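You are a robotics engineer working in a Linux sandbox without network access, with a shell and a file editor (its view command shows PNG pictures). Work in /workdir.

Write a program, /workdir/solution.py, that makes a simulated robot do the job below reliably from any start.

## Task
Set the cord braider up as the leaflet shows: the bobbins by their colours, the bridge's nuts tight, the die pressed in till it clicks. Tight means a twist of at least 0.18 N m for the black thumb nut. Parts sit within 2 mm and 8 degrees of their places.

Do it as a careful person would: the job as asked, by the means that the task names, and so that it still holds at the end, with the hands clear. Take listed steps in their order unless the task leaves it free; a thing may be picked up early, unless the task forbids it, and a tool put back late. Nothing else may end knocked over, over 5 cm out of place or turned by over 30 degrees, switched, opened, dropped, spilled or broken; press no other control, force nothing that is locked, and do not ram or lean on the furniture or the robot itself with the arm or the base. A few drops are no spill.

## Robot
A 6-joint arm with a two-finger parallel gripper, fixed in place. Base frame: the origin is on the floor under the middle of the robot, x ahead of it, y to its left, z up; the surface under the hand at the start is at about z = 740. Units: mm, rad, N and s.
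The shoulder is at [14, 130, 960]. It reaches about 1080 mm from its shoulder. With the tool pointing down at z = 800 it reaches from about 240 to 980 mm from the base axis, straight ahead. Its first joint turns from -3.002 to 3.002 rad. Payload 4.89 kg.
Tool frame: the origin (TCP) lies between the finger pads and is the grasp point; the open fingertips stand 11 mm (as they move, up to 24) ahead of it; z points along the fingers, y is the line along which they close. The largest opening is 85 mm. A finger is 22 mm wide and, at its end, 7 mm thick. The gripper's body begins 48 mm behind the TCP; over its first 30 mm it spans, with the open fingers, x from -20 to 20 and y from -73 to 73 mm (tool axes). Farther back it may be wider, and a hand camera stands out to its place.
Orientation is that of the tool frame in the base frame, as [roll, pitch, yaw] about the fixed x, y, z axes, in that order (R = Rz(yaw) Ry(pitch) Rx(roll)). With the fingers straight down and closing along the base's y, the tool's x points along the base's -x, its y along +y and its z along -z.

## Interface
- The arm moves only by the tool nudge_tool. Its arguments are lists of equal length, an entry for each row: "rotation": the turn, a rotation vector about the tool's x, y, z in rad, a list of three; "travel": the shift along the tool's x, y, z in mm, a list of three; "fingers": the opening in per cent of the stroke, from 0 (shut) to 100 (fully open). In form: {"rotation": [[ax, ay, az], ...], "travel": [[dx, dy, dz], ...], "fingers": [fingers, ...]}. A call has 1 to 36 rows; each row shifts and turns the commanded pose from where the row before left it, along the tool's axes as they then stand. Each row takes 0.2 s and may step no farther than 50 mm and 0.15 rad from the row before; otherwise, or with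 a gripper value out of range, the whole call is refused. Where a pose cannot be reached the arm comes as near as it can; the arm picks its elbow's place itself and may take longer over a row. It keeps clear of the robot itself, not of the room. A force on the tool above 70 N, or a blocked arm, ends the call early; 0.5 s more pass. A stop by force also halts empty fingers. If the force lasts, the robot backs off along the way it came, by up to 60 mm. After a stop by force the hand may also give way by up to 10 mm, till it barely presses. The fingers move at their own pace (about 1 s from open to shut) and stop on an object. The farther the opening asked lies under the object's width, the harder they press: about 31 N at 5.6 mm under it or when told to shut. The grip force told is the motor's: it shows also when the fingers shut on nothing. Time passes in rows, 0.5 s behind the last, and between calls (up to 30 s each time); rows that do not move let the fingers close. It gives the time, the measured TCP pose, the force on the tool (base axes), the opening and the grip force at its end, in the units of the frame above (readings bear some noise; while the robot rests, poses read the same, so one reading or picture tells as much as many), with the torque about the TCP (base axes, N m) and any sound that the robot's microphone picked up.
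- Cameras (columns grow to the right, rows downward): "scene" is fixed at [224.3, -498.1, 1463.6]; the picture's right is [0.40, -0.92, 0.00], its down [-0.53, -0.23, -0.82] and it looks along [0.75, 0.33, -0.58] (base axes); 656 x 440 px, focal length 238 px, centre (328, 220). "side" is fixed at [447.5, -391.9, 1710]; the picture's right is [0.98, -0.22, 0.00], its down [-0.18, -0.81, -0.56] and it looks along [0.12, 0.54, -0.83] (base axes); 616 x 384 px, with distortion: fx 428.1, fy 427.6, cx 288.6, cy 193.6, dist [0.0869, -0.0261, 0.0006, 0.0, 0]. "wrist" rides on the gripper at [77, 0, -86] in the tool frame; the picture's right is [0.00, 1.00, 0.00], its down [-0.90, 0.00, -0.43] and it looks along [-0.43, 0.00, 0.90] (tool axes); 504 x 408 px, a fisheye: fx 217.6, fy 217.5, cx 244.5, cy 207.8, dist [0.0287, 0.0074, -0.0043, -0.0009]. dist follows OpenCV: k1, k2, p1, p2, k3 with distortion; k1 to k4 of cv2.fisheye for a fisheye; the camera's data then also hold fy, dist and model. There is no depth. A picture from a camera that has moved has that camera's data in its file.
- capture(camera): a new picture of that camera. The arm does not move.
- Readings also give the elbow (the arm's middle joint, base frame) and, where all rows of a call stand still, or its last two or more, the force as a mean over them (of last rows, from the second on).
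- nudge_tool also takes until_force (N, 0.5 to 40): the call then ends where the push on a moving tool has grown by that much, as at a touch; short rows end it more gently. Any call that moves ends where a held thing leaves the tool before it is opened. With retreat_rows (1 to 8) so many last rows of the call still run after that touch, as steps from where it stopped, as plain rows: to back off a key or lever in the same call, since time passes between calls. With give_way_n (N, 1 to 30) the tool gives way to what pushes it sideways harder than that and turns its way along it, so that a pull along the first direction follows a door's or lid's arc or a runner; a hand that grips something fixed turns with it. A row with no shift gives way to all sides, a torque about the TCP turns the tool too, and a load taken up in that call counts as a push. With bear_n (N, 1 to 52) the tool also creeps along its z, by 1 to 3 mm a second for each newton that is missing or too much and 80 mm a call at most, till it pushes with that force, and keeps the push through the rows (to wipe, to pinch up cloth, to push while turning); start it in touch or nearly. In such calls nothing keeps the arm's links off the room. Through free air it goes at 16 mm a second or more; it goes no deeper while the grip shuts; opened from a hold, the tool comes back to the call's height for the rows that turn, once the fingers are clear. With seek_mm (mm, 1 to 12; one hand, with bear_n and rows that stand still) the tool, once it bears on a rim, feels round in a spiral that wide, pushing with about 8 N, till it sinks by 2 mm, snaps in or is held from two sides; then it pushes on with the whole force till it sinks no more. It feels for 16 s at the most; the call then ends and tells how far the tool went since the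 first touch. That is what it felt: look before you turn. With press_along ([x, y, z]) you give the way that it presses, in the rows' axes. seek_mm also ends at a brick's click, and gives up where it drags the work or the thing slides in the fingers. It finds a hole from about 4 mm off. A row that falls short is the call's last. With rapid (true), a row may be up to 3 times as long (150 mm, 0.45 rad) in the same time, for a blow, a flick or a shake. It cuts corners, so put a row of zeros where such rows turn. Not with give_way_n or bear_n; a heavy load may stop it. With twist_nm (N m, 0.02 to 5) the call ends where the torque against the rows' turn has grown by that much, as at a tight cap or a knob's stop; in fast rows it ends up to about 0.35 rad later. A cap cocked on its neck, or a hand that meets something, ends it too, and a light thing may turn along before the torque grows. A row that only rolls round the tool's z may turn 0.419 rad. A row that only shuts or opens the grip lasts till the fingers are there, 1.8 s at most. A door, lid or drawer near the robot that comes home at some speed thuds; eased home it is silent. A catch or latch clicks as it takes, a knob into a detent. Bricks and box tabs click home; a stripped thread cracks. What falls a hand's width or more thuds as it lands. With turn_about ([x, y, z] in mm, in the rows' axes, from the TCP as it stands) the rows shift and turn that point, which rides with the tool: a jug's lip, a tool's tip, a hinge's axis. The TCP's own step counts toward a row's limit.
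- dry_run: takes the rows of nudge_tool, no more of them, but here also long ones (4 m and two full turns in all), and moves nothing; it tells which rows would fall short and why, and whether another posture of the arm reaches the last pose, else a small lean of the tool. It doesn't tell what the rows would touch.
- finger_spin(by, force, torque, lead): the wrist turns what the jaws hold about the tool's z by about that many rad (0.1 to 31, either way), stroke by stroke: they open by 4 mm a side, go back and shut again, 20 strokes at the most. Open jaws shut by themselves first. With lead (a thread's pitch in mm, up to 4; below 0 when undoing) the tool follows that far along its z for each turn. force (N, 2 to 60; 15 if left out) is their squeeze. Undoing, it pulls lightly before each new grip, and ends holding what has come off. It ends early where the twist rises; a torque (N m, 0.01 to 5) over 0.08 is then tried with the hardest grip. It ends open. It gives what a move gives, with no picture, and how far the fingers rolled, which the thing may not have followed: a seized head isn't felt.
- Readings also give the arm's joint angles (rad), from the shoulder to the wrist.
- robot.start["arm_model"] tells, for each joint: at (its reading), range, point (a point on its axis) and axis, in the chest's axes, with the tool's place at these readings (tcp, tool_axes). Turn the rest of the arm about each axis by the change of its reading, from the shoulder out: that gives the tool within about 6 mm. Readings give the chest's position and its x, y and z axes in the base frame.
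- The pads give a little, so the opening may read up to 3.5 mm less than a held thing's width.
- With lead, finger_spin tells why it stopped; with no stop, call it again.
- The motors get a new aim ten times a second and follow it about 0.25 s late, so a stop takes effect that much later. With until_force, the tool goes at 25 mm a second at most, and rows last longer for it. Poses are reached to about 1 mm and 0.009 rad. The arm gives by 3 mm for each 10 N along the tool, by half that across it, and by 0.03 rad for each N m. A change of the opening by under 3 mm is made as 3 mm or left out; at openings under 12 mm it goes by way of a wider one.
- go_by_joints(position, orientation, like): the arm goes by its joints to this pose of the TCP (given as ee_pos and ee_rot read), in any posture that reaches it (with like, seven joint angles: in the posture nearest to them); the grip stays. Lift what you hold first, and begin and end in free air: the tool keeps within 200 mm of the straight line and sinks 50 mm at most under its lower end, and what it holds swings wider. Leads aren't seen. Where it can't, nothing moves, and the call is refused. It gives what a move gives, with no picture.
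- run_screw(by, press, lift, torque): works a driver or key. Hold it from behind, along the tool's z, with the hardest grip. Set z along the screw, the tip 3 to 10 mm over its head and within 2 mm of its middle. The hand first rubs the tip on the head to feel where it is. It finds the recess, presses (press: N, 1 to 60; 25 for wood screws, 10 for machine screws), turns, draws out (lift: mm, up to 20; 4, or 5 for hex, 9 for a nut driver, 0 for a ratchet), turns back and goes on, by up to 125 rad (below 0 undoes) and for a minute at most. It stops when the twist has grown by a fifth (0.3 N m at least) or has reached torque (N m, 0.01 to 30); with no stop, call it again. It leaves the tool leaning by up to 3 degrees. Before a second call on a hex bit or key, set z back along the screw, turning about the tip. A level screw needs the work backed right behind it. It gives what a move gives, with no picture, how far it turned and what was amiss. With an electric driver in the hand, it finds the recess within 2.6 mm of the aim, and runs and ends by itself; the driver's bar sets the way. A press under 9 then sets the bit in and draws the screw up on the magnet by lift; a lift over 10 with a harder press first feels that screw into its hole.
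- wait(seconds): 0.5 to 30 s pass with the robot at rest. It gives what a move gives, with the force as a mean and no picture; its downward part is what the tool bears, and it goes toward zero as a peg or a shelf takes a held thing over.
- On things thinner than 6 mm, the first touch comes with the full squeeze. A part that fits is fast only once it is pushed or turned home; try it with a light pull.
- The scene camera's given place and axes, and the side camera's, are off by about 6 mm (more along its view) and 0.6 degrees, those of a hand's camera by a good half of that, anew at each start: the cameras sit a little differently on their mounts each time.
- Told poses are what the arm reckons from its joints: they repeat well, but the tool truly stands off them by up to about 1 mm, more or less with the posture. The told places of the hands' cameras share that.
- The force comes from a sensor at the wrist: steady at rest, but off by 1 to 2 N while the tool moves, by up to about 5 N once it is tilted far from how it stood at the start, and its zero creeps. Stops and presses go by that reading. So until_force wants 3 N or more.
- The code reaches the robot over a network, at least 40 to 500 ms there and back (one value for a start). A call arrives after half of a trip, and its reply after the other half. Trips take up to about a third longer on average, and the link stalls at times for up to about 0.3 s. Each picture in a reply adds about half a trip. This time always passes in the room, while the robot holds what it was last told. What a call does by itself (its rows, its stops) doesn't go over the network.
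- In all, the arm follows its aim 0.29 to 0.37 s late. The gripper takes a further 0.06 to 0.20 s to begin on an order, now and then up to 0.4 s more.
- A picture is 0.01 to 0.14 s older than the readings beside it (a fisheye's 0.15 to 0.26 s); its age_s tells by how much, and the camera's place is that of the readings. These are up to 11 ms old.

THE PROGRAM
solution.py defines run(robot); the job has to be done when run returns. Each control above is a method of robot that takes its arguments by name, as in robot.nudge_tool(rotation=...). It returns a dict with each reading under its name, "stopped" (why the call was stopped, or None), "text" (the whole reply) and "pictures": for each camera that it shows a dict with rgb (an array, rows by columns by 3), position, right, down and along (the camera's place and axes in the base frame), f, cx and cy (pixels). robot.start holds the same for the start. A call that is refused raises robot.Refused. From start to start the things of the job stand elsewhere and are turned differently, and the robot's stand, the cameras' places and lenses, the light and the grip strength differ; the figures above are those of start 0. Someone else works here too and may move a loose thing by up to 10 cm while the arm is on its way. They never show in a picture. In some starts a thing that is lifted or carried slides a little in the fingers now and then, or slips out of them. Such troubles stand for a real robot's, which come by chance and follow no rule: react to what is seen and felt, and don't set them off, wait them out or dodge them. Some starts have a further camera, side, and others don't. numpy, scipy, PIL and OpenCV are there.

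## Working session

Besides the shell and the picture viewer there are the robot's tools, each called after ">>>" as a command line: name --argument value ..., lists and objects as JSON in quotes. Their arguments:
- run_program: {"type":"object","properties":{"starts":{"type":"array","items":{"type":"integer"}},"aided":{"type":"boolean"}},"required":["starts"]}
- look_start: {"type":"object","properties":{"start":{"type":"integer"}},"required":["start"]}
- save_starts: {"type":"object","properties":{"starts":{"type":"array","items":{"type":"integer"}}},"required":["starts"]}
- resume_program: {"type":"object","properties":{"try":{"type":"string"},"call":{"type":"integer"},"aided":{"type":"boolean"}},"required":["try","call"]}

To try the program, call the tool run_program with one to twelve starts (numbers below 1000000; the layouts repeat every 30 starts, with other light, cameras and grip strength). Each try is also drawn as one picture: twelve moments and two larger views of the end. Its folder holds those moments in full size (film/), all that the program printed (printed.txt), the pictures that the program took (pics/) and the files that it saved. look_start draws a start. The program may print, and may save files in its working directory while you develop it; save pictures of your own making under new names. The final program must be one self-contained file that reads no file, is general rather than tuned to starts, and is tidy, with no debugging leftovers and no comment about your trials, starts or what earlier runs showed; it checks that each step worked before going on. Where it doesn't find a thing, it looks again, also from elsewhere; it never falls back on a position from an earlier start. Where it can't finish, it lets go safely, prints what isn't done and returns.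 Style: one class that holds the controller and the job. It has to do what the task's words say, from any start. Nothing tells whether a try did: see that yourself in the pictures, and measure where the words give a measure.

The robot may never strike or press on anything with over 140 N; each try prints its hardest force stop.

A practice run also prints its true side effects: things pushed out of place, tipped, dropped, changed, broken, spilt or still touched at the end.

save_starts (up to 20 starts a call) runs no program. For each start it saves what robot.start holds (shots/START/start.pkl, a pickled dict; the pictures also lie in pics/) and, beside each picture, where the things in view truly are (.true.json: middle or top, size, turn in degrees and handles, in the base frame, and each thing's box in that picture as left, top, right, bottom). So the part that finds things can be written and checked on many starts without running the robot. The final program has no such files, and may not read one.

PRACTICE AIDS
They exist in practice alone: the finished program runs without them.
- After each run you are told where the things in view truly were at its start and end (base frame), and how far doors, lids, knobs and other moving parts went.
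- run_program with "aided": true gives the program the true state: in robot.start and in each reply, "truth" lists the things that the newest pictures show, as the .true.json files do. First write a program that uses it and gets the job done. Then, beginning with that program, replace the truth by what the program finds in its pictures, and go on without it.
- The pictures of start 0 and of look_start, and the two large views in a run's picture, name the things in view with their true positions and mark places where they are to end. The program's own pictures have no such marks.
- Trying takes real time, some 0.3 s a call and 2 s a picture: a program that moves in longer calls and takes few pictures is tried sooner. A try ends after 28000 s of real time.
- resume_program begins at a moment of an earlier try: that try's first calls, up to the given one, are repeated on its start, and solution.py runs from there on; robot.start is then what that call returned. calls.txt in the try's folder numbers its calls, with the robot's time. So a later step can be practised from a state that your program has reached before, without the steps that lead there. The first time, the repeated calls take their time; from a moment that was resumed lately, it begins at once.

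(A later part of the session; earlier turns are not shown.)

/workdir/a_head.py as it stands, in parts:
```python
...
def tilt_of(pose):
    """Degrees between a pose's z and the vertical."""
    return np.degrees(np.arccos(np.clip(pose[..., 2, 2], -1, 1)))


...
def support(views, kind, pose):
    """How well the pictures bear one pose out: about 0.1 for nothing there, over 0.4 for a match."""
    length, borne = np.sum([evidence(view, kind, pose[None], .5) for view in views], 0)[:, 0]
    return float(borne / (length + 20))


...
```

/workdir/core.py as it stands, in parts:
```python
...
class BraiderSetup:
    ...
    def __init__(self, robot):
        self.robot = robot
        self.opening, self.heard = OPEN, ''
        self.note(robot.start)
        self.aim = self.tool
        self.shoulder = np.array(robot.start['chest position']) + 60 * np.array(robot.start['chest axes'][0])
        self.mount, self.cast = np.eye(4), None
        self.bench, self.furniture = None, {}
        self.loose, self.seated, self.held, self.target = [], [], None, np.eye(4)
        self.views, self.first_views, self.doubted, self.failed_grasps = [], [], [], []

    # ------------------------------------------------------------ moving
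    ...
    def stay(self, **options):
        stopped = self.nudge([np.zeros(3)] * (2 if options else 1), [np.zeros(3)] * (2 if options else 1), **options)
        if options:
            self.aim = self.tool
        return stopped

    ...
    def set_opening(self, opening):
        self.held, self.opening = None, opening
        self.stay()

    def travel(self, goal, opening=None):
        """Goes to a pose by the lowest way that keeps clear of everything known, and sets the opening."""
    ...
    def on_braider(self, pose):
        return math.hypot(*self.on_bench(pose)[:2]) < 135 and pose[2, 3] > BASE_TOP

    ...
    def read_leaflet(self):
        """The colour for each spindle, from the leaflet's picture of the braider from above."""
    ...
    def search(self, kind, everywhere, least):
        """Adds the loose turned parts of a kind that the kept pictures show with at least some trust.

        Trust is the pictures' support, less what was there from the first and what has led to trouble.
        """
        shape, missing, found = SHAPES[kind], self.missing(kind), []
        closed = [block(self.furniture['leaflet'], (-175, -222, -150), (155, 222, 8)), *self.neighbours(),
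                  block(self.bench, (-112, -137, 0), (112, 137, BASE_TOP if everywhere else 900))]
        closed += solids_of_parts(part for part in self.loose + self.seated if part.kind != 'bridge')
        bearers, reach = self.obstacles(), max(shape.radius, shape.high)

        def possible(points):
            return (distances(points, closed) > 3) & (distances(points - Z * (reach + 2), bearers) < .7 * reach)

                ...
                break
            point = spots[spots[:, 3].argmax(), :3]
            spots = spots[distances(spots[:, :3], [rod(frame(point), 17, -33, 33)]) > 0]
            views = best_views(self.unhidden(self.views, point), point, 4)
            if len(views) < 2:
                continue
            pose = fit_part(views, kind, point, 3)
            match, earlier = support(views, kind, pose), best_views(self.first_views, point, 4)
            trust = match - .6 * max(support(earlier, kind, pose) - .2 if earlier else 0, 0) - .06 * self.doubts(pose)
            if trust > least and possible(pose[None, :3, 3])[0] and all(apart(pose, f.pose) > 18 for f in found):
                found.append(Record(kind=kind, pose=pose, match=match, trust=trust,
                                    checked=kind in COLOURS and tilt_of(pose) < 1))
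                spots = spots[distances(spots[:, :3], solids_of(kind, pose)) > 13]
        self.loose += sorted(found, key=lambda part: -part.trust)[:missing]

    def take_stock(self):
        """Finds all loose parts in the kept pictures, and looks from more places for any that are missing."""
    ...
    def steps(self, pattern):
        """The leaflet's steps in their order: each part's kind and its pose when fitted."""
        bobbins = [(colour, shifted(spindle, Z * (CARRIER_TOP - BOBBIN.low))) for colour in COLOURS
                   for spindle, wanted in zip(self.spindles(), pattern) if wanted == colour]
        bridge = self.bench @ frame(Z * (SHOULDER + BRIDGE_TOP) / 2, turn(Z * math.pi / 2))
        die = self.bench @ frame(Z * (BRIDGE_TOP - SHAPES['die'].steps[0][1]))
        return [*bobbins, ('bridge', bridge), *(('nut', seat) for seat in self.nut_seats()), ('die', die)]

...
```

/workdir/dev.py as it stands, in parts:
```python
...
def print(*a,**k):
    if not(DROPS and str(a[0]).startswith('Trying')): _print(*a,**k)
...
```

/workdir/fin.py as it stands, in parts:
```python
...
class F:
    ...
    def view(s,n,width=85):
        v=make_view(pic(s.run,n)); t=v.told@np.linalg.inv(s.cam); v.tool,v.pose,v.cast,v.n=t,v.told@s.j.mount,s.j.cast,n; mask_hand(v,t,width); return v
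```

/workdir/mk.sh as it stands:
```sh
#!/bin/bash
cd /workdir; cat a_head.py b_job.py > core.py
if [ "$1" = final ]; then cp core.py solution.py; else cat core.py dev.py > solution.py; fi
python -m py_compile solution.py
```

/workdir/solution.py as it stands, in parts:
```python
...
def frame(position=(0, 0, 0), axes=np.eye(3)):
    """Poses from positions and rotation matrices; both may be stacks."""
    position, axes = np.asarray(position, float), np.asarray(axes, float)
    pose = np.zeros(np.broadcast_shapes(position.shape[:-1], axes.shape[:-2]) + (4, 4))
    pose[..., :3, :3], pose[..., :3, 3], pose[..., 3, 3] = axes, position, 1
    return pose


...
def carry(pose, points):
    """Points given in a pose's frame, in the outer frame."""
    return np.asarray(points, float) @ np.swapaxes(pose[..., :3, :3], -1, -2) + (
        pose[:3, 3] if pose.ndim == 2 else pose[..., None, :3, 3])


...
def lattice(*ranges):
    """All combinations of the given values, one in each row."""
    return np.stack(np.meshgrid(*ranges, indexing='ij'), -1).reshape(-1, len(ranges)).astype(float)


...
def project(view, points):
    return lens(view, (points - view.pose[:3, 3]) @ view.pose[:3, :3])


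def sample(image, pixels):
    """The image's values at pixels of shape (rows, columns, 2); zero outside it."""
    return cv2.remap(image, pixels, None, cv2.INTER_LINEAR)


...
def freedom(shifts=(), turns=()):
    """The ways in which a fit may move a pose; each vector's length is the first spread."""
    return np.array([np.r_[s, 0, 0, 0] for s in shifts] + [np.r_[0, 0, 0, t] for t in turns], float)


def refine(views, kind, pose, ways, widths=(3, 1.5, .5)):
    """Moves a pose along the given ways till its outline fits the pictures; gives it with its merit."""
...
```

```bash
cd /workdir && python - <<'E'
s=open('b_job.py').read()
def rep(a,b):
    global s
    assert s.count(a)==1,a
    s=s.replace(a,b)
rep("""        self.views, self.first_views, self.doubted, self.failed_grasps = [], [], [], []
""","""        self.views, self.first_views, self.doubted, self.failed_grasps, self.handled = [], [], [], [], set()
""")
rep("""        Trust is the pictures' support, less what was there from the first and what has led to trouble.
""","""        Trust is the pictures' support, less what was there from the first and what has led to trouble.
        A part that was never in the hand is unlikely to be on the braider.
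""")
rep("""            trust = match - .6 * max(support(earlier, kind, pose) - .2 if earlier else 0, 0) - .06 * self.doubts(pose)
""","""            trust = (match - .6 * max(support(earlier, kind, pose) - .2 if earlier else 0, 0) - .06 * self.doubts(pose)
                     - .25 * (self.on_braider(pose) and kind not in self.handled))
""")
rep("""        self.stay()
        if self.width > grasp.width + 4:
""","""        self.handled.add(part.kind)
        self.stay()
        if self.width > grasp.width + 4:
""")
open('b_job.py','w').write(s)
E
cat a_head.py b_job.py > core.py
cat > t50.py <<'E'
from fin import *
f=F('049_start186'); j=f.j
j.tour=lambda st:[]
pattern=j.read_leaflet(); j.take_stock(); die=[p for p in j.loose if p.kind=='die'][0]
j.seated=[Record(kind=k,pose=p,seat=p,match=1) for k,p in j.steps(pattern) if k!='die']
for handled in (set(),{'die'}):
  for doubts in (0,2,4):
    j.handled=handled; j.doubted=[die.pose]*doubts
    j.views=[f.view(n) for n in (428,431,434,437,440,444)]
    extra=[[],[f.view(n) for n in (447,450)],[f.view(n) for n in (453,456,459,462)]]
    j.tour=lambda st:extra.pop(0)
    j.take_stock(); print(handled,doubts,[(p.kind,p.pose[:3,3],round(float(tilt_of(p.pose))),round(p.match,2),round(p.trust,2)) for p in j.loose])
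E
OMP_NUM_THREADS=1 python t50.py; awk 'length>120' core.py
```

```text
set() 0 [('die', array([703.54, -62.4 , 751.4 ]), 73, 0.66, 0.65)]
set() 2 [('die', array([703.57, -62.88, 751.38]), 78, 0.59, 0.47)]
set() 4 [('die', array([703.57, -62.88, 751.38]), 78, 0.59, 0.35)]
{'die'} 0 [('die', array([703.54, -62.4 , 751.4 ]), 73, 0.66, 0.65)]
{'die'} 2 [('die', array([703.57, -62.88, 751.38]), 78, 0.59, 0.47)]
{'die'} 4 [('die', array([799.79, 177.37, 781.39]), 77, 0.56, 0.41)]
```

```bash
cd /workdir && ./mk.sh final && cp solution.py v/final_3.py && cp a_head.py v/a_head_11.py && cp b_job.py v/b_job_11.py && diff v/final_2.py solution.py; python -m pyflakes solution.py 2>/dev/null; grep -n "open(\|pickle\|truth" solution.py
```

```text
440c440,443
<     """Pose of a turned part whose middle lies within about 10 mm of a point, from so many first guesses."""
---
>     """Pose of a turned part whose middle lies within about 10 mm of a point, from so many first guesses.
> 
>     With many guesses, the best fit is then tried again at other leans.
>     """
441a445,453
> 
>     def rated(pose, score):
>         sunk = max(TABLE + reach_down(kind, pose) - pose[2, 3], 0)
>         misfit = sum(shading_misfit(view, kind, pose) for view in views if kind not in COLOURS)
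>         return Record(pose=shifted(pose, Z * sunk), worth=score - 30 * max(sunk - 3, 0) - misfit)
> 
>     def fitted(seed, widths):
>         return rated(*refine(views, kind, seed, freedom(.5 * size * np.eye(3), .17 * seed[:3, :2].T), widths))
> 
450c462,463
<     fits, tried = [(upright, score + .02 * sum(evidence(view, kind, upright[None], .5)[0][0] for view in views))], []
---
>     bonus = .02 * sum(evidence(view, kind, upright[None], .5)[0][0] for view in views)
>     fits, tried = [rated(upright, score + bonus)], []
454,460c467,472
<             fits.append(refine(views, kind, seed, freedom(.5 * size * np.eye(3), .17 * seed[:3, :2].T)))
<     poses = np.array([pose for pose, _ in fits])
<     sunk = np.maximum(TABLE + reach_down(kind, poses) - poses[:, 2, 3], 0)
<     best = np.argmax([score - 30 * max(depth - 3, 0) - sum(shading_misfit(view, kind, pose) for view in views
<                                                            if kind not in COLOURS)
<                       for (pose, score), depth in zip(fits, sunk)])
<     return shifted(poses[best], Z * sunk[best])
---
>             fits.append(fitted(seed, (3, 1.5, .5)))
>     for lean in (.6, .3)[:tries // 8]:
>         best = max(fits, key=lambda fit: fit.worth).pose
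>         for seed in best @ frame(axes=turn(lean * turn(np.outer(np.radians(np.arange(0, 360, 60)), Z)) @ X)):
>             fits.append(fitted(seed, (1.5, 1, .5)))
>     return max(fits, key=lambda fit: fit.worth).pose
831c843
<         self.views, self.first_views, self.doubted, self.failed_grasps = [], [], [], []
---
>         self.views, self.first_views, self.doubted, self.failed_grasps, self.handled = [], [], [], [], set()
1300a1313
>         A part that was never in the hand is unlikely to be on the braider.
1323c1336,1337
<             trust = match - .6 * max(support(earlier, kind, pose) - .2 if earlier else 0, 0) - .06 * self.doubts(pose)
---
>             trust = (match - .6 * max(support(earlier, kind, pose) - .2 if earlier else 0, 0) - .06 * self.doubts(pose)
>                      - .25 * (self.on_braider(pose) and kind not in self.handled))
1420a1435
>         self.handled.add(part.kind)
```

>>> run_program --starts '[192,193,194,195,196,197,198,199,200,201,202,216]'

```text
start 192: the program ran to its end; ended at 1190 s after 412 calls; force stops 0; side effects: none; picture: runs/050_start192/film.png
truly, at the start (base frame, mm): scarlet bobbin middle [237.0, 691.0, 776.0], turned -140.0 degrees; ivory bobbin middle [85.0, 593.0, 768.0], turned 180.0 degrees; navy bobbin middle [262.0, 843.0, 776.0], turned 96.0 degrees; lemon bobbin middle [319.0, 718.0, 771.0], turned -136.0 degrees; ivory bobbin middle [404.0, 798.0, 755.0], turned 71.0 degrees; scarlet bobbin middle [191.0, 836.0, 755.0], turned 48.0 degrees; lemon bobbin middle [108.0, 770.0, 768.0], turned 88.0 degrees; navy bobbin middle [186.0, 436.0, 768.0], turned 28.0 degrees; die bridge middle [556.0, 460.0, 762.0], turned 45.0 degrees; black thumb nut middle [448.0, 315.0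, 747.0], turned -76.0 degrees; black thumb nut middle [549.0, 355.0, 755.0], turned -105.0 degrees; braiding die middle [671.0, 451.0, 750.0], turned 74.0 degrees; pinion spindle middle [684.0, 324.0, 775.0], turned -45.0 degrees; brass bush middle [607.0, 246.0, 754.0], turned -45.0 degrees; pinion spindle middle [723.0, 285.0, 775.0], turned -45.0 degrees; bridge board middle [575.0, 441.0, 749.0], turned -45.0 degrees
truly, at the end (base frame, mm): scarlet bobbin middle [351.0, 568.0, 820.0], turned -139.0 degrees; ivory bobbin middle [351.0, 625.0, 820.0], turned -175.0 degrees; navy bobbin middle [448.0, 665.0, 820.0], turned 101.0 degrees; lemon bobbin middle [391.0, 528.0, 820.0], turned -12.0 degrees; ivory bobbin middle [487.0, 625.0, 820.0], turned -5.0 degrees; scarlet bobbin middle [488.0, 568.0, 820.0], turned 21.0 degrees; lemon bobbin middle [391.0, 665.0, 820.0], turned 124.0 degrees; navy bobbin middle [448.0, 528.0, 820.0], turned 15.0 degrees; die bridge middle [420.0, 596.0, 894.0], turned 135.0 degrees; black thumb nut middle [334.0, 681.0, 905.0], turned -89.0 degrees; black thumb nut middle [504.0, 511.0, 905.0], turned -139.0 degrees; braiding die middle [420.0, 596.0, 900.0], turned 84.0 degrees
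The braider is set up.

start 193: the program ran to its end; ended at 1003 s after 361 calls; force stops 0; side effects: none; picture: runs/050_start193/film.png
truly, at the start (base frame, mm): scarlet bobbin middle [683.0, 433.0, 776.0], turned -90.0 degrees; ivory bobbin middle [634.0, 506.0, 776.0], turned 55.0 degrees; navy bobbin middle [896.0, 491.0, 768.0], turned -58.0 degrees; lemon bobbin middle [736.0, 382.0, 771.0], turned 108.0 degrees; ivory bobbin middle [841.0, 374.0, 768.0], turned 103.0 degrees; scarlet bobbin middle [695.0, 549.0, 768.0], turned 48.0 degrees; lemon bobbin middle [704.0, 495.0, 776.0], turned 0.0 degrees; navy bobbin middle [562.0, 324.0, 768.0], turned 101.0 degrees; die bridge middle [653.0, -7.0, 762.0], turned 7.0 degrees; black thumb nut middle [486.0, 70.0, 747.0], turned -50.0 degrees; black thumb nut middle [621.0, -96.0, 751.0], turned -70.0 degrees; braiding die middle [812.0, -42.0, 749.0], turned 88.0 degrees; bridge board middle [656.0, -34.0, 749.0], turned -83.0 degrees; pinion spindle middle [713.0, -155.0, 775.0], turned -90.0 degrees; brass bush middle [603.0, -155.0, 754.0], turned -90.0 degrees
truly, at the end (base frame, mm): scarlet bobbin middle [649.0, 254.0, 820.0], turned -95.0 degrees; ivory bobbin middle [786.0, 197.0, 820.0], turned 55.0 degrees; navy bobbin middle [690.0, 157.0, 820.0], turned -82.0 degrees; lemon bobbin middle [650.0, 197.0, 820.0], turned -145.0 degrees; ivory bobbin middle [690.0, 294.0, 820.0], turned 98.0 degrees; scarlet bobbin middle [746.0, 157.0, 820.0], turned 48.0 degrees; lemon bobbin middle [746.0, 294.0, 820.0], turned -10.0 degrees; navy bobbin middle [786.0, 254.0, 820.0], turned 125.0 degrees; die bridge middle [718.0, 226.0, 894.0], turned 90.0 degrees; black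 thumb nut middle [718.0, 105.0, 905.0], turned -101.0 degrees; black thumb nut middle [718.0, 345.0, 905.0], turned -92.0 degrees; braiding die middle [718.0, 226.0, 900.0], turned 82.0 degrees
The braider is set up.

start 194: the program ran to its end; ended at 1014 s after 368 calls; force stops 0; side effects: none; picture: runs/050_start194/film.png
truly, at the start (base frame, mm): scarlet bobbin middle [718.0, -318.0, 776.0], turned -135.0 degrees; ivory bobbin middle [576.0, -195.0, 768.0], turned -175.0 degrees; navy bobbin middle [849.0, -405.0, 776.0], turned 19.0 degrees; lemon bobbin middle [715.0, -392.0, 768.0], turned -39.0 degrees; ivory bobbin middle [790.0, -478.0, 768.0], turned 28.0 degrees; scarlet bobbin middle [804.0, -243.0, 768.0], turned -44.0 degrees; lemon bobbin middle [689.0, -159.0, 768.0], turned -148.0 degrees; navy bobbin middle [458.0, -309.0, 768.0], turned -161.0 degrees; die bridge middle [460.0, -626.0, 762.0], turned -45.0 degrees; black thumb nut middle [333.0, -561.0, 755.0], turned 149.0 degrees; black thumb nut middle [295.0, -632.0, 747.0], turned -134.0 degrees; braiding die middle [426.0, -735.0, 749.0], turned -85.0 degrees
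truly, at the end (base frame, mm): scarlet bobbin middle [568.0, -421.0, 820.0], turned -135.0 degrees; ivory bobbin middle [624.0, -559.0, 820.0], turned -170.0 degrees; navy bobbin middle [664.0, -519.0, 820.0], turned 14.0 degrees; lemon bobbin middle [665.0, -461.0, 820.0], turned 96.0 degrees; ivory bobbin middle [624.0, -422.0, 820.0], turned 24.0 degrees; scarlet bobbin middle [567.0, -558.0, 820.0], turned -50.0 degrees; lemon bobbin middle [528.0, -462.0, 820.0], turned -148.0 degrees; navy bobbin middle [528.0, -519.0, 820.0], turned 154.0 degrees; die bridge middle [596.0, -489.0, 894.0], turned 45.0 degrees; black thumb nut middle [511.0, -575.0, 905.0], turned 115.0 degrees; black thumb nut middle [681.0, -405.0, 905.0], turned -157.0 degrees; braiding die middle [596.0, -489.0, 900.0], turned -80.0 degrees
Trying again: the ivory part is not in the fingers
Trying again: the bridge part is not in the fingers
The braider is set up.

start 195: the program ran to its end; ended at 995 s after 357 calls; force stops 0; side effects: none; picture: runs/050_start195/film.png
truly, at the start (base frame, mm): scarlet bobbin middle [212.0, 754.0, 776.0], turned -45.0 degrees; ivory bobbin middle [115.0, 633.0, 768.0], turned 72.0 degrees; navy bobbin middle [213.0, 921.0, 755.0], turned 45.0 degrees; lemon bobbin middle [286.0, 825.0, 776.0], turned 53.0 degrees; ivory bobbin middle [271.0, 947.0, 768.0], turned -52.0 degrees; scarlet bobbin middle [213.0, 845.0, 776.0], turned -45.0 degrees; lemon bobbin middle [159.0, 888.0, 768.0], turned -26.0 degrees; navy bobbin middle [245.0, 514.0, 768.0], turned 16.0 degrees; die bridge middle [522.0, 476.0, 762.0], turned 27.0 degrees; black thumb nut middle [478.0, 400.0, 755.0], turned 51.0 degrees; black thumb nut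 middle [544.0, 427.0, 755.0], turned 24.0 degrees; braiding die middle [598.0, 452.0, 760.0], turned -63.0 degrees; bridge board middle [535.0, 452.0, 749.0], turned -63.0 degrees; pinion spindle middle [649.0, 359.0, 775.0], turned -45.0 degrees; brass bush middle [571.0, 281.0, 754.0], turned -45.0 degrees; pinion spindle middle [688.0, 320.0, 775.0], turned -45.0 degrees
truly, at the end (base frame, mm): scarlet bobbin middle [315.0, 603.0, 820.0], turned -45.0 degrees; ivory bobbin middle [315.0, 660.0, 820.0], turned 78.0 degrees; navy bobbin middle [412.0, 563.0, 820.0], turned 146.0 degrees; lemon bobbin middle [355.0, 700.0, 820.0], turned 38.0 degrees; ivory bobbin middle [452.0, 660.0, 820.0], turned -61.0 degrees; scarlet bobbin middle [453.0, 603.0, 820.0], turned -80.0 degrees; lemon bobbin middle [355.0, 563.0, 820.0], turned 5.0 degrees; navy bobbin middle [412.0, 700.0, 820.0], turned 21.0 degrees; die bridge middle [384.0, 631.0, 894.0], turned -45.0 degrees; black thumb nut middle [469.0, 547.0, 905.0], turned 26.0 degrees; black thumb nut middle [299.0, 716.0, 905.0], turned -9.0 degrees; braiding die middle [384.0, 631.0, 900.0], turned -62.0 degrees
Trying again: the lemon part is not where it was
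The braider is set up.

start 196: the program ran to its end; ended at 965 s after 357 calls; force stops 0; side effects: none; picture: runs/050_start196/film.png
truly, at the start (base frame, mm): scarlet bobbin middle [623.0, 105.0, 768.0], turned -65.0 degrees; ivory bobbin middle [646.0, 339.0, 776.0], turned 2.0 degrees; navy bobbin middle [866.0, 361.0, 776.0], turned -92.0 degrees; lemon bobbin middle [832.0, 244.0, 755.0], turned 178.0 degrees; ivory bobbin middle [901.0, 167.0, 768.0], turned 55.0 degrees; scarlet bobbin middle [795.0, 388.0, 776.0], turned -12.0 degrees; lemon bobbin middle [772.0, 290.0, 776.0], turned 16.0 degrees; navy bobbin middle [527.0, 128.0, 768.0], turned 92.0 degrees; die bridge middle [676.0, -114.0, 762.0], turned 7.0 degrees; black thumb nut middle [632.0, -247.0, 747.0], turned -147.0 degrees; black thumb nut middle [638.0, -169.0, 755.0], turned 63.0 degrees; braiding die middle [784.0, -186.0, 749.0], turned -100.0 degrees; brass bush middle [653.0, -305.0, 754.0], turned -90.0 degrees; bridge board middle [679.0, -141.0, 749.0], turned -83.0 degrees; brass bush middle [653.0, -360.0, 754.0], turned -90.0 degrees; pinion spindle middle [763.0, -305.0, 775.0], turned -90.0 degrees
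truly, at the end (base frame, mm): scarlet bobbin middle [700.0, 104.0, 820.0], turned -65.0 degrees; ivory bobbin middle [836.0, 47.0, 820.0], turned 7.0 degrees; navy bobbin middle [836.0, 104.0, 820.0], turned -103.0 degrees; lemon bobbin middle [699.0, 47.0, 820.0], turned -25.0 degrees; ivory bobbin middle [739.0, 143.0, 820.0], turned 64.0 degrees; scarlet bobbin middle [796.0, 7.0, 820.0], turned -23.0 degrees; lemon bobbin middle [796.0, 144.0, 820.0], turned -25.0 degrees; navy bobbin middle [740.0, 7.0, 820.0], turned 86.0 degrees; die bridge middle [767.0, 76.0, 894.0], turned 90.0 degrees; black thumb nut middle [768.0, 195.0, 905.0], turned 127.0 degrees; black thumb nut middle [768.0, -45.0, 905.0], turned 31.0 degrees; braiding die middle [767.0, 76.0, 900.0], turned -101.0 degrees; bridge board middle [679.0, -141.0, 749.0], turned -83.0 degrees
The braider is set up.

start 197: the program ran to its end; ended at 1149 s after 404 calls; force stops 0; side effects: none; picture: runs/050_start197/film.png
truly, at the start (base frame, mm): scarlet bobbin middle [301.0, 783.0, 776.0], turned -143.0 degrees; ivory bobbin middle [194.0, 783.0, 776.0], turned 63.0 degrees; navy bobbin middle [354.0, 906.0, 776.0], turned 153.0 degrees; lemon bobbin middle [367.0, 760.0, 768.0], turned 4.0 degrees; ivory bobbin middle [397.0, 836.0, 776.0], turned 39.0 degrees; scarlet bobbin middle [256.0, 896.0, 755.0], turned -128.0 degrees; lemon bobbin middle [207.0, 859.0, 768.0], turned -150.0 degrees; navy bobbin middle [205.0, 717.0, 776.0], turned 74.0 degrees; die bridge middle [591.0, 495.0, 762.0], turned 45.0 degrees; black thumb nut middle [446.0, 441.0, 747.0], turned 3.0 degrees; black thumb nut middle [619.0, 404.0, 751.0], turned -37.0 degrees; braiding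 die middle [708.0, 469.0, 749.0], turned 116.0 degrees
truly, at the end (base frame, mm): scarlet bobbin middle [386.0, 603.0, 820.0], turned -136.0 degrees; ivory bobbin middle [523.0, 660.0, 820.0], turned 63.0 degrees; navy bobbin middle [483.0, 699.0, 820.0], turned 144.0 degrees; lemon bobbin middle [426.0, 700.0, 820.0], turned -1.0 degrees; ivory bobbin middle [386.0, 660.0, 820.0], turned 34.0 degrees; scarlet bobbin middle [523.0, 603.0, 820.0], turned 95.0 degrees; lemon bobbin middle [426.0, 563.0, 820.0], turned 165.0 degrees; navy bobbin middle [483.0, 563.0, 820.0], turned 64.0 degrees; die bridge middle [455.0, 631.0, 894.0], turned 135.0 degrees; black thumb nut middle [540.0, 547.0, 905.0], turned -26.0 degrees; black thumb nut middle [370.0, 716.0, 905.0], turned -64.0 degrees; braiding die middle [455.0, 631.0, 900.0], turned 121.0 degrees
Trying again: the scarlet part is not in the fingers
The braider is set up.

start 198: the program ran to its end; ended at 1062 s after 374 calls; force stops 0; side effects: none; picture: runs/050_start198/film.png
truly, at the start (base frame, mm): scarlet bobbin middle [275.0, 682.0, 771.0], turned 5.0 degrees; ivory bobbin middle [104.0, 672.0, 755.0], turned 138.0 degrees; navy bobbin middle [340.0, 974.0, 768.0], turned -30.0 degrees; lemon bobbin middle [340.0, 729.0, 768.0], turned -118.0 degrees; ivory bobbin middle [344.0, 836.0, 776.0], turned -94.0 degrees; scarlet bobbin middle [248.0, 810.0, 776.0], turned -45.0 degrees; lemon bobbin middle [202.0, 764.0, 776.0], turned -45.0 degrees; navy bobbin middle [274.0, 470.0, 768.0], turned 77.0 degrees; die bridge middle [551.0, 463.0, 762.0], turned 52.0 degrees; black thumb nut middle [419.0, 313.0, 747.0], turned 3.0 degrees; black thumb nut middle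 [591.0, 432.0, 755.0], turned 161.0 degrees; braiding die middle [707.0, 496.0, 751.0], turned 53.0 degrees
truly, at the end (base frame, mm): scarlet bobbin middle [488.0, 568.0, 820.0], turned -19.0 degrees; ivory bobbin middle [488.0, 624.0, 820.0], turned 174.0 degrees; navy bobbin middle [448.0, 528.0, 820.0], turned -99.0 degrees; lemon bobbin middle [391.0, 665.0, 820.0], turned -114.0 degrees; ivory bobbin middle [351.0, 624.0, 820.0], turned -88.0 degrees; scarlet bobbin middle [351.0, 568.0, 820.0], turned -44.0 degrees; lemon bobbin middle [391.0, 527.0, 820.0], turned -45.0 degrees; navy bobbin middle [448.0, 664.0, 820.0], turned 73.0 degrees; die bridge middle [418.0, 596.0, 894.0], turned 135.0 degrees; black thumb nut middle [334.0, 681.0, 905.0], turned -33.0 degrees; black thumb nut middle [504.0, 511.0, 905.0], turned 123.0 degrees; braiding die middle [418.0, 596.0, 900.0], turned -15.0 degrees
The braider is set up.

start 199: the program ran to its end; ended at 1364 s after 476 calls; force stops 0; side effects: none; picture: runs/050_start199/film.png
truly, at the start (base frame, mm): scarlet bobbin middle [816.0, 250.0, 755.0], turned 3.0 degrees; ivory bobbin middle [741.0, 382.0, 776.0], turned -175.0 degrees; navy bobbin middle [1013.0, 370.0, 768.0], turned -57.0 degrees; lemon bobbin middle [960.0, 249.0, 755.0], turned -43.0 degrees; ivory bobbin middle [980.0, 312.0, 755.0], turned -92.0 degrees; scarlet bobbin middle [846.0, 369.0, 776.0], turned -92.0 degrees; lemon bobbin middle [796.0, 419.0, 766.0], turned 171.0 degrees; navy bobbin middle [751.0, 228.0, 770.0], turned 164.0 degrees; die bridge middle [818.0, -118.0, 762.0], turned 0.0 degrees; black thumb nut middle [597.0, -172.0, 747.0], turned 141.0 degrees; black thumb nut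 middle [818.0, -241.0, 747.0], turned 5.0 degrees; braiding die middle [902.0, -228.0, 749.0], turned -127.0 degrees
truly, at the end (base frame, mm): scarlet bobbin middle [846.0, 7.0, 820.0], turned 160.0 degrees; ivory bobbin middle [789.0, 144.0, 820.0], turned -171.0 degrees; navy bobbin middle [886.0, 104.0, 820.0], turned -12.0 degrees; lemon bobbin middle [846.0, 143.0, 820.0], turned 66.0 degrees; ivory bobbin middle [886.0, 47.0, 820.0], turned -45.0 degrees; scarlet bobbin middle [749.0, 104.0, 820.0], turned -97.0 degrees; lemon bobbin middle [750.0, 47.0, 820.0], turned -24.0 degrees; navy bobbin middle [790.0, 7.0, 820.0], turned 155.0 degrees; die bridge middle [819.0, 76.0, 894.0], turned -90.0 degrees; black thumb nut middle [818.0, 195.0, 905.0], turned 104.0 degrees; black thumb nut middle [818.0, -45.0, 905.0], turned -28.0 degrees; braiding die middle [819.0, 76.0, 900.0], turned -127.0 degrees
The braider is set up.

start 200: the program ran to its end; ended at 1189 s after 369 calls; force stops 0; side effects: none; picture: runs/050_start200/film.png
truly, at the start (base frame, mm): scarlet bobbin middle [674.0, 466.0, 776.0], turned 8.0 degrees; ivory bobbin middle [479.0, 460.0, 768.0], turned -167.0 degrees; navy bobbin middle [831.0, 564.0, 776.0], turned 12.0 degrees; lemon bobbin middle [743.0, 463.0, 776.0], turned 153.0 degrees; ivory bobbin middle [829.0, 432.0, 771.0], turned 72.0 degrees; scarlet bobbin middle [739.0, 596.0, 768.0], turned 57.0 degrees; lemon bobbin middle [635.0, 615.0, 768.0], turned 86.0 degrees; navy bobbin middle [539.0, 346.0, 768.0], turned 19.0 degrees; die bridge middle [722.0, 88.0, 762.0], turned 0.0 degrees; black thumb nut middle [474.0, 29.0, 747.0], turned 66.0 degrees; black thumb nut middle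 [739.0, -13.0, 747.0], turned -170.0 degrees; braiding die middle [778.0, 32.0, 760.0], turned -90.0 degrees
truly, at the end (base frame, mm): scarlet bobbin middle [650.0, 303.0, 820.0], turned 13.0 degrees; ivory bobbin middle [690.0, 343.0, 820.0], turned -156.0 degrees; navy bobbin middle [786.0, 304.0, 820.0], turned 27.0 degrees; lemon bobbin middle [746.0, 343.0, 820.0], turned 137.0 degrees; ivory bobbin middle [786.0, 247.0, 820.0], turned 79.0 degrees; scarlet bobbin middle [746.0, 207.0, 820.0], turned -83.0 degrees; lemon bobbin middle [649.0, 247.0, 820.0], turned 45.0 degrees; navy bobbin middle [690.0, 206.0, 820.0], turned -102.0 degrees; die bridge middle [718.0, 276.0, 894.0], turned 90.0 degrees; black thumb nut middle [718.0, 395.0, 905.0], turned 30.0 degrees; black thumb nut middle [718.0, 155.0, 905.0], turned 147.0 degrees; braiding die middle [718.0, 276.0, 900.0], turned -85.0 degrees
Trying again: the navy part is not in the fingers
The braider is set up.

start 201: the program ran to its end; ended at 1111 s after 355 calls; force stops 0; side effects: none; picture: runs/050_start201/film.png
truly, at the start (base frame, mm): scarlet bobbin middle [730.0, 286.0, 768.0], turned -51.0 degrees; ivory bobbin middle [621.0, 420.0, 776.0], turned -60.0 degrees; navy bobbin middle [922.0, 369.0, 768.0], turned -81.0 degrees; lemon bobbin middle [746.0, 358.0, 776.0], turned 2.0 degrees; ivory bobbin middle [792.0, 281.0, 770.0], turned 134.0 degrees; scarlet bobbin middle [701.0, 452.0, 768.0], turned -18.0 degrees; lemon bobbin middle [683.0, 397.0, 776.0], turned -90.0 degrees; navy bobbin middle [598.0, 322.0, 776.0], turned -86.0 degrees; die bridge middle [718.0, -68.0, 762.0], turned 0.0 degrees; black thumb nut middle [500.0, -86.0,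 747.0], turned -149.0 degrees; black thumb nut middle [673.0, -132.0, 755.0], turned 32.0 degrees; braiding die middle [862.0, -159.0, 749.0], turned 36.0 degrees
truly, at the end (base frame, mm): scarlet bobbin middle [650.0, 153.0, 820.0], turned -61.0 degrees; ivory bobbin middle [690.0, 193.0, 820.0], turned -60.0 degrees; navy bobbin middle [786.0, 153.0, 820.0], turned -96.0 degrees; lemon bobbin middle [746.0, 194.0, 820.0], turned -13.0 degrees; ivory bobbin middle [786.0, 96.0, 820.0], turned 126.0 degrees; scarlet bobbin middle [747.0, 57.0, 820.0], turned -153.0 degrees; lemon bobbin middle [649.0, 96.0, 820.0], turned -100.0 degrees; navy bobbin middle [689.0, 56.0, 820.0], turned -25.0 degrees; die bridge middle [717.0, 125.0, 894.0], turned 90.0 degrees; black thumb nut middle [718.0, 245.0, 905.0], turned -160.0 degrees; black thumb nut middle [718.0, 5.0, 905.0], turned 0.0 degrees; braiding die middle [717.0, 125.0, 900.0], turned 37.0 degrees
Trying again: the navy part is not in the fingers
The braider is set up.

start 202: the program ran to its end; ended at 1008 s after 371 calls; force stops 0; side effects: none; picture: runs/050_start202/film.png
truly, at the start (base frame, mm): scarlet bobbin middle [354.0, 754.0, 776.0], turned -45.0 degrees; ivory bobbin middle [288.0, 752.0, 776.0], turned 44.0 degrees; navy bobbin middle [368.0, 972.0, 768.0], turned -94.0 degrees; lemon bobbin middle [400.0, 800.0, 776.0], turned -45.0 degrees; ivory bobbin middle [474.0, 858.0, 776.0], turned 92.0 degrees; scarlet bobbin middle [380.0, 858.0, 776.0], turned -121.0 degrees; lemon bobbin middle [247.0, 814.0, 768.0], turned 64.0 degrees; navy bobbin middle [267.0, 543.0, 768.0], turned 50.0 degrees; die bridge middle [662.0, 492.0, 762.0], turned 51.0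 degrees; black thumb nut middle [646.0, 337.0, 749.0], turned -63.0 degrees; black thumb nut middle [758.0, 418.0, 747.0], turned 33.0 degrees; braiding die middle [803.0, 518.0, 750.0], turned -113.0 degrees; brass bush middle [713.0, 281.0, 754.0], turned -45.0 degrees
truly, at the end (base frame, mm): scarlet bobbin middle [457.0, 603.0, 820.0], turned -42.0 degrees; ivory bobbin middle [594.0, 660.0, 820.0], turned 44.0 degrees; navy bobbin middle [553.0, 563.0, 820.0], turned -108.0 degrees; lemon bobbin middle [497.0, 700.0, 820.0], turned -75.0 degrees; ivory bobbin middle [457.0, 660.0, 820.0], turned 107.0 degrees; scarlet bobbin middle [594.0, 603.0, 820.0], turned -117.0 degrees; lemon bobbin middle [497.0, 563.0, 820.0], turned 69.0 degrees; navy bobbin middle [554.0, 700.0, 820.0], turned 56.0 degrees; die bridge middle [526.0, 631.0, 894.0], turned 135.0 degrees; black thumb nut middle [441.0, 716.0, 905.0], turned 178.0 degrees; black thumb nut middle [610.0, 547.0, 905.0], turned -1.0 degrees; braiding die middle [526.0, 631.0, 900.0], turned -98.0 degrees
The braider is set up.

start 216: the program ran to its end; ended at 1020 s after 415 calls; force stops 0; side effects: none; picture: runs/050_start216/film.png
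truly, at the start (base frame, mm): scarlet bobbin middle [584.0, 345.0, 768.0], turned -139.0 degrees; ivory bobbin middle [632.0, 555.0, 768.0], turned -3.0 degrees; navy bobbin middle [810.0, 551.0, 768.0], turned -150.0 degrees; lemon bobbin middle [790.0, 440.0, 776.0], turned -96.0 degrees; ivory bobbin middle [836.0, 385.0, 768.0], turned -84.0 degrees; scarlet bobbin middle [713.0, 550.0, 768.0], turned 168.0 degrees; lemon bobbin middle [702.0, 490.0, 776.0], turned 100.0 degrees; navy bobbin middle [631.0, 385.0, 771.0], turned -142.0 degrees; die bridge middle [619.0, 38.0, 762.0], turned 5.0 degrees; black thumb nut middle [562.0, -16.0, 755.0], turned -37.0 degrees; black thumb nut middle [632.0, -46.0, 751.0], turned 40.0 degrees; braiding die middle [703.0, -60.0, 751.0], turned 7.0 degrees; pinion spindle middle [713.0, -210.0, 775.0], turned -90.0 degrees; pinion spindle middle [713.0, -265.0, 775.0], turned -90.0 degrees; brass bush middle [603.0, -210.0, 754.0], turned -90.0 degrees; brass bush middle [603.0, -265.0, 754.0], turned -90.0 degrees
truly, at the end (base frame, mm): scarlet bobbin middle [649.0, 254.0, 820.0], turned -138.0 degrees; ivory bobbin middle [786.0, 197.0, 820.0], turned -28.0 degrees; navy bobbin middle [786.0, 254.0, 820.0], turned -150.0 degrees; lemon bobbin middle [746.0, 294.0, 820.0], turned -91.0 degrees; ivory bobbin middle [690.0, 294.0, 820.0], turned -89.0 degrees; scarlet bobbin middle [746.0, 157.0, 820.0], turned 26.0 degrees; lemon bobbin middle [650.0, 197.0, 820.0], turned 75.0 degrees; navy bobbin middle [690.0, 157.0, 820.0], turned -95.0 degrees; die bridge middle [718.0, 225.0, 894.0], turned 90.0 degrees; black thumb nut middle [718.0, 345.0, 905.0], turned -75.0 degrees; black thumb nut middle [718.0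, 105.0, 905.0], turned 25.0 degrees; braiding die middle [718.0, 225.0, 900.0], turned 78.0 degrees; bridge board middle [621.0, 11.0, 749.0], turned -85.0 degrees
Trying again: the bridge part is not in the fingers
The braider is set up.
```

```bash
cd /workdir && cat > t51.py <<'E'
from fin import *
tiles=[]
for s in [192,193,194,195,196,197,198,199,200,201,202,216]:
    f=F(f'050_start{s}'); j=f.j
    v=j.views[-1]; pose=j.furniture['leaflet']@frame((-103,-101,0)); pose=refine([v],'plan',pose,freedom(5*pose[:3,:2].T),(4,2,1))[0]
    c=np.linspace(42,-42,230); a=sample(v.rgb,project(v,carry(pose,lattice(c,c,[0]))).reshape(230,230,2))
    w=f.view(f.ns[-4]); c=np.linspace(135,-135,230); b=sample(w.rgb,project(w,carry(j.bench,lattice(c,c,[848]))).reshape(230,230,2))
    t=np.clip(np.hstack([a,b])*1.25,0,255).astype(np.uint8).copy(); cv2.putText(t,str(s),(4,18),0,.6,(255,0,255),2); tiles.append(t)
cv2.imwrite('o.png',np.vstack([np.hstack(tiles[i:i+3]) for i in range(0,12,3)])[...,::-1])
E
OMP_NUM_THREADS=1 python t51.py; cmp solution.py v/final_3.py && cmp solution.py runs/050_start216/solution.py && echo validated-file-in-place
```

```text
validated-file-in-place
```

View /workdir/o.png

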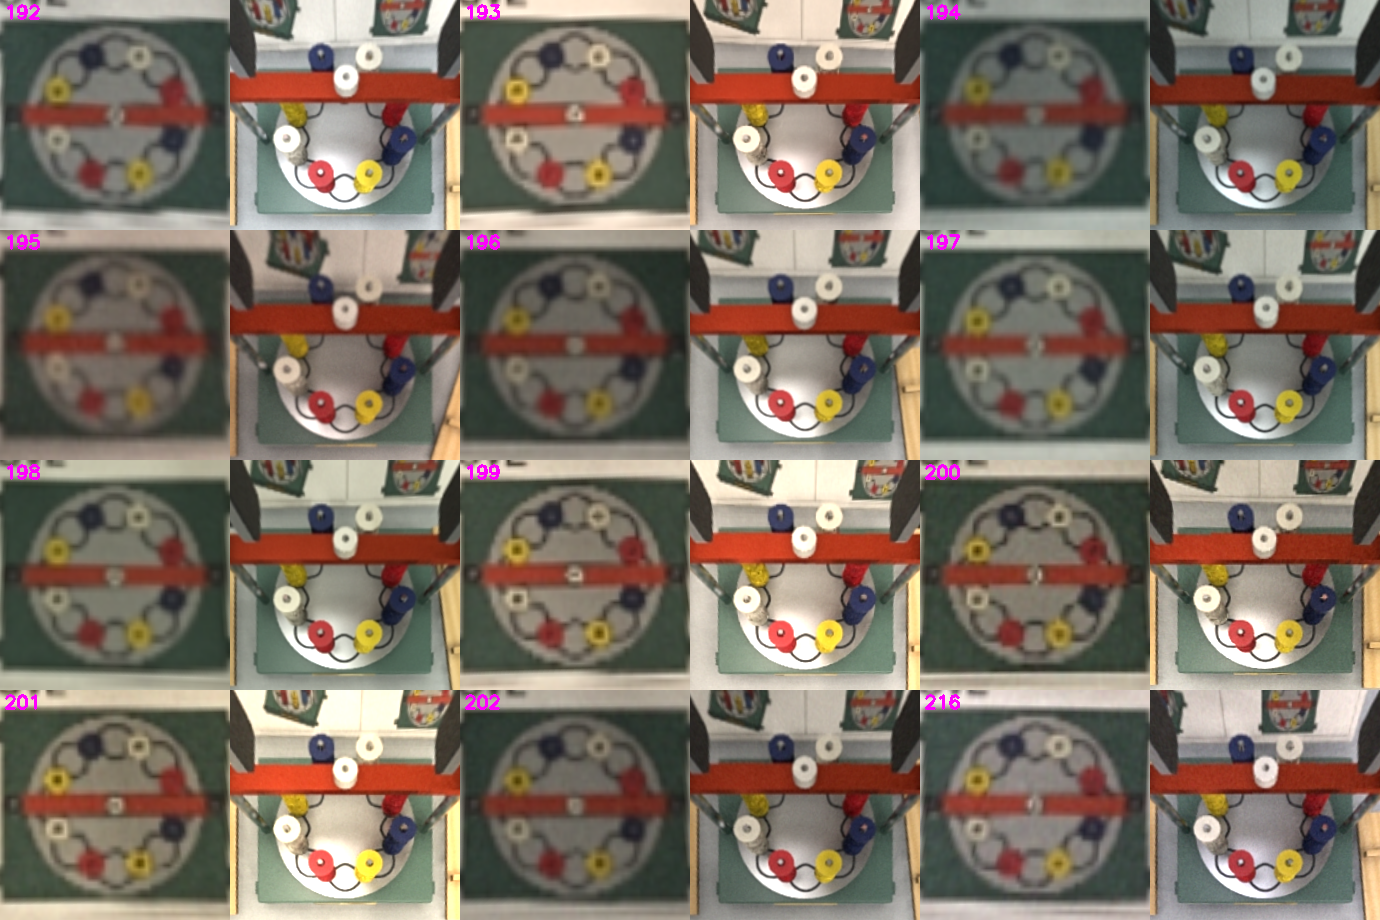

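View /workdir/runs/050_start216/film.png

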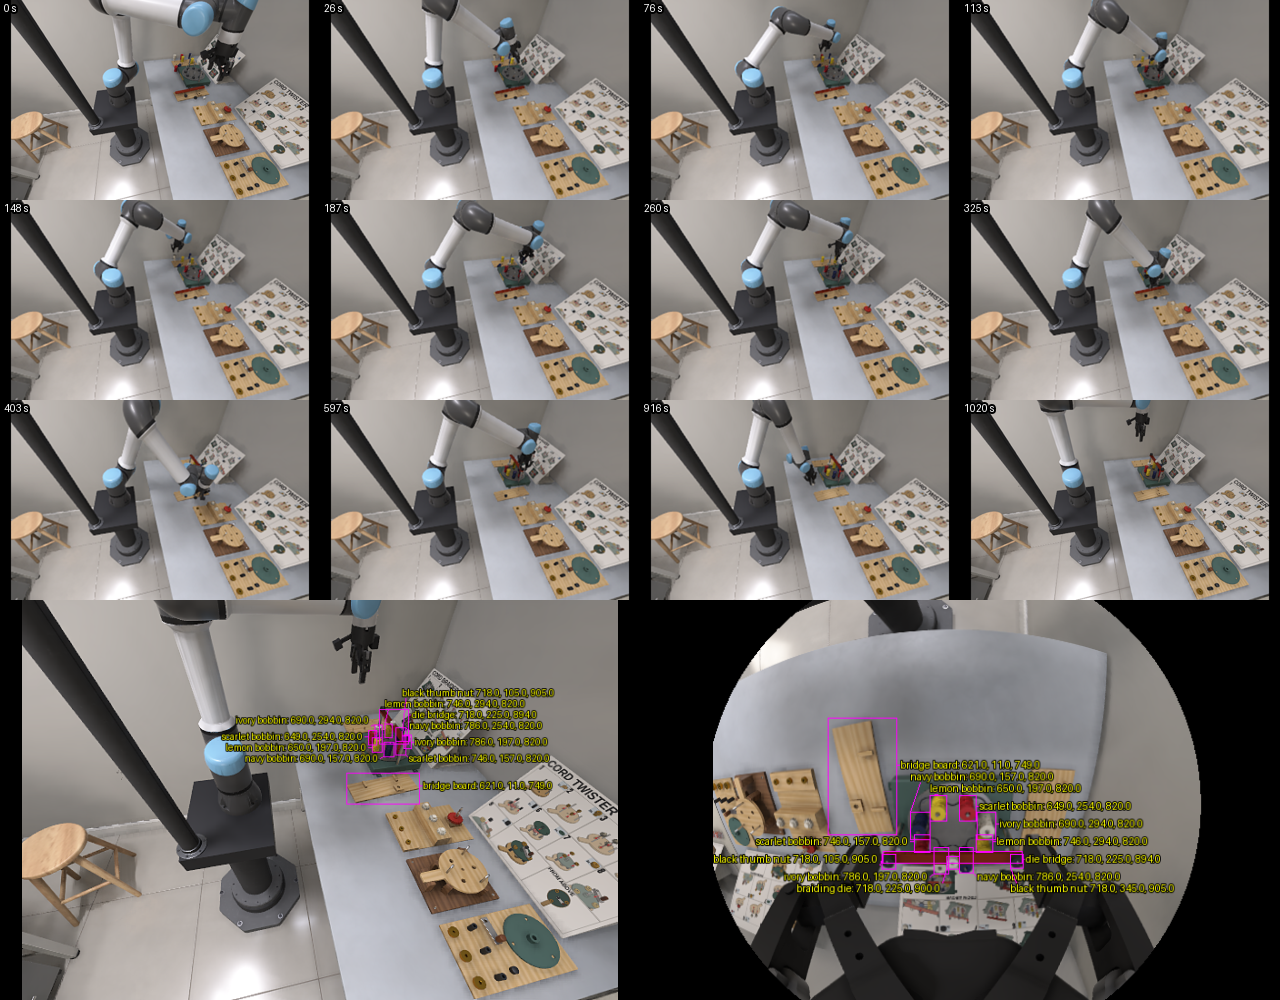

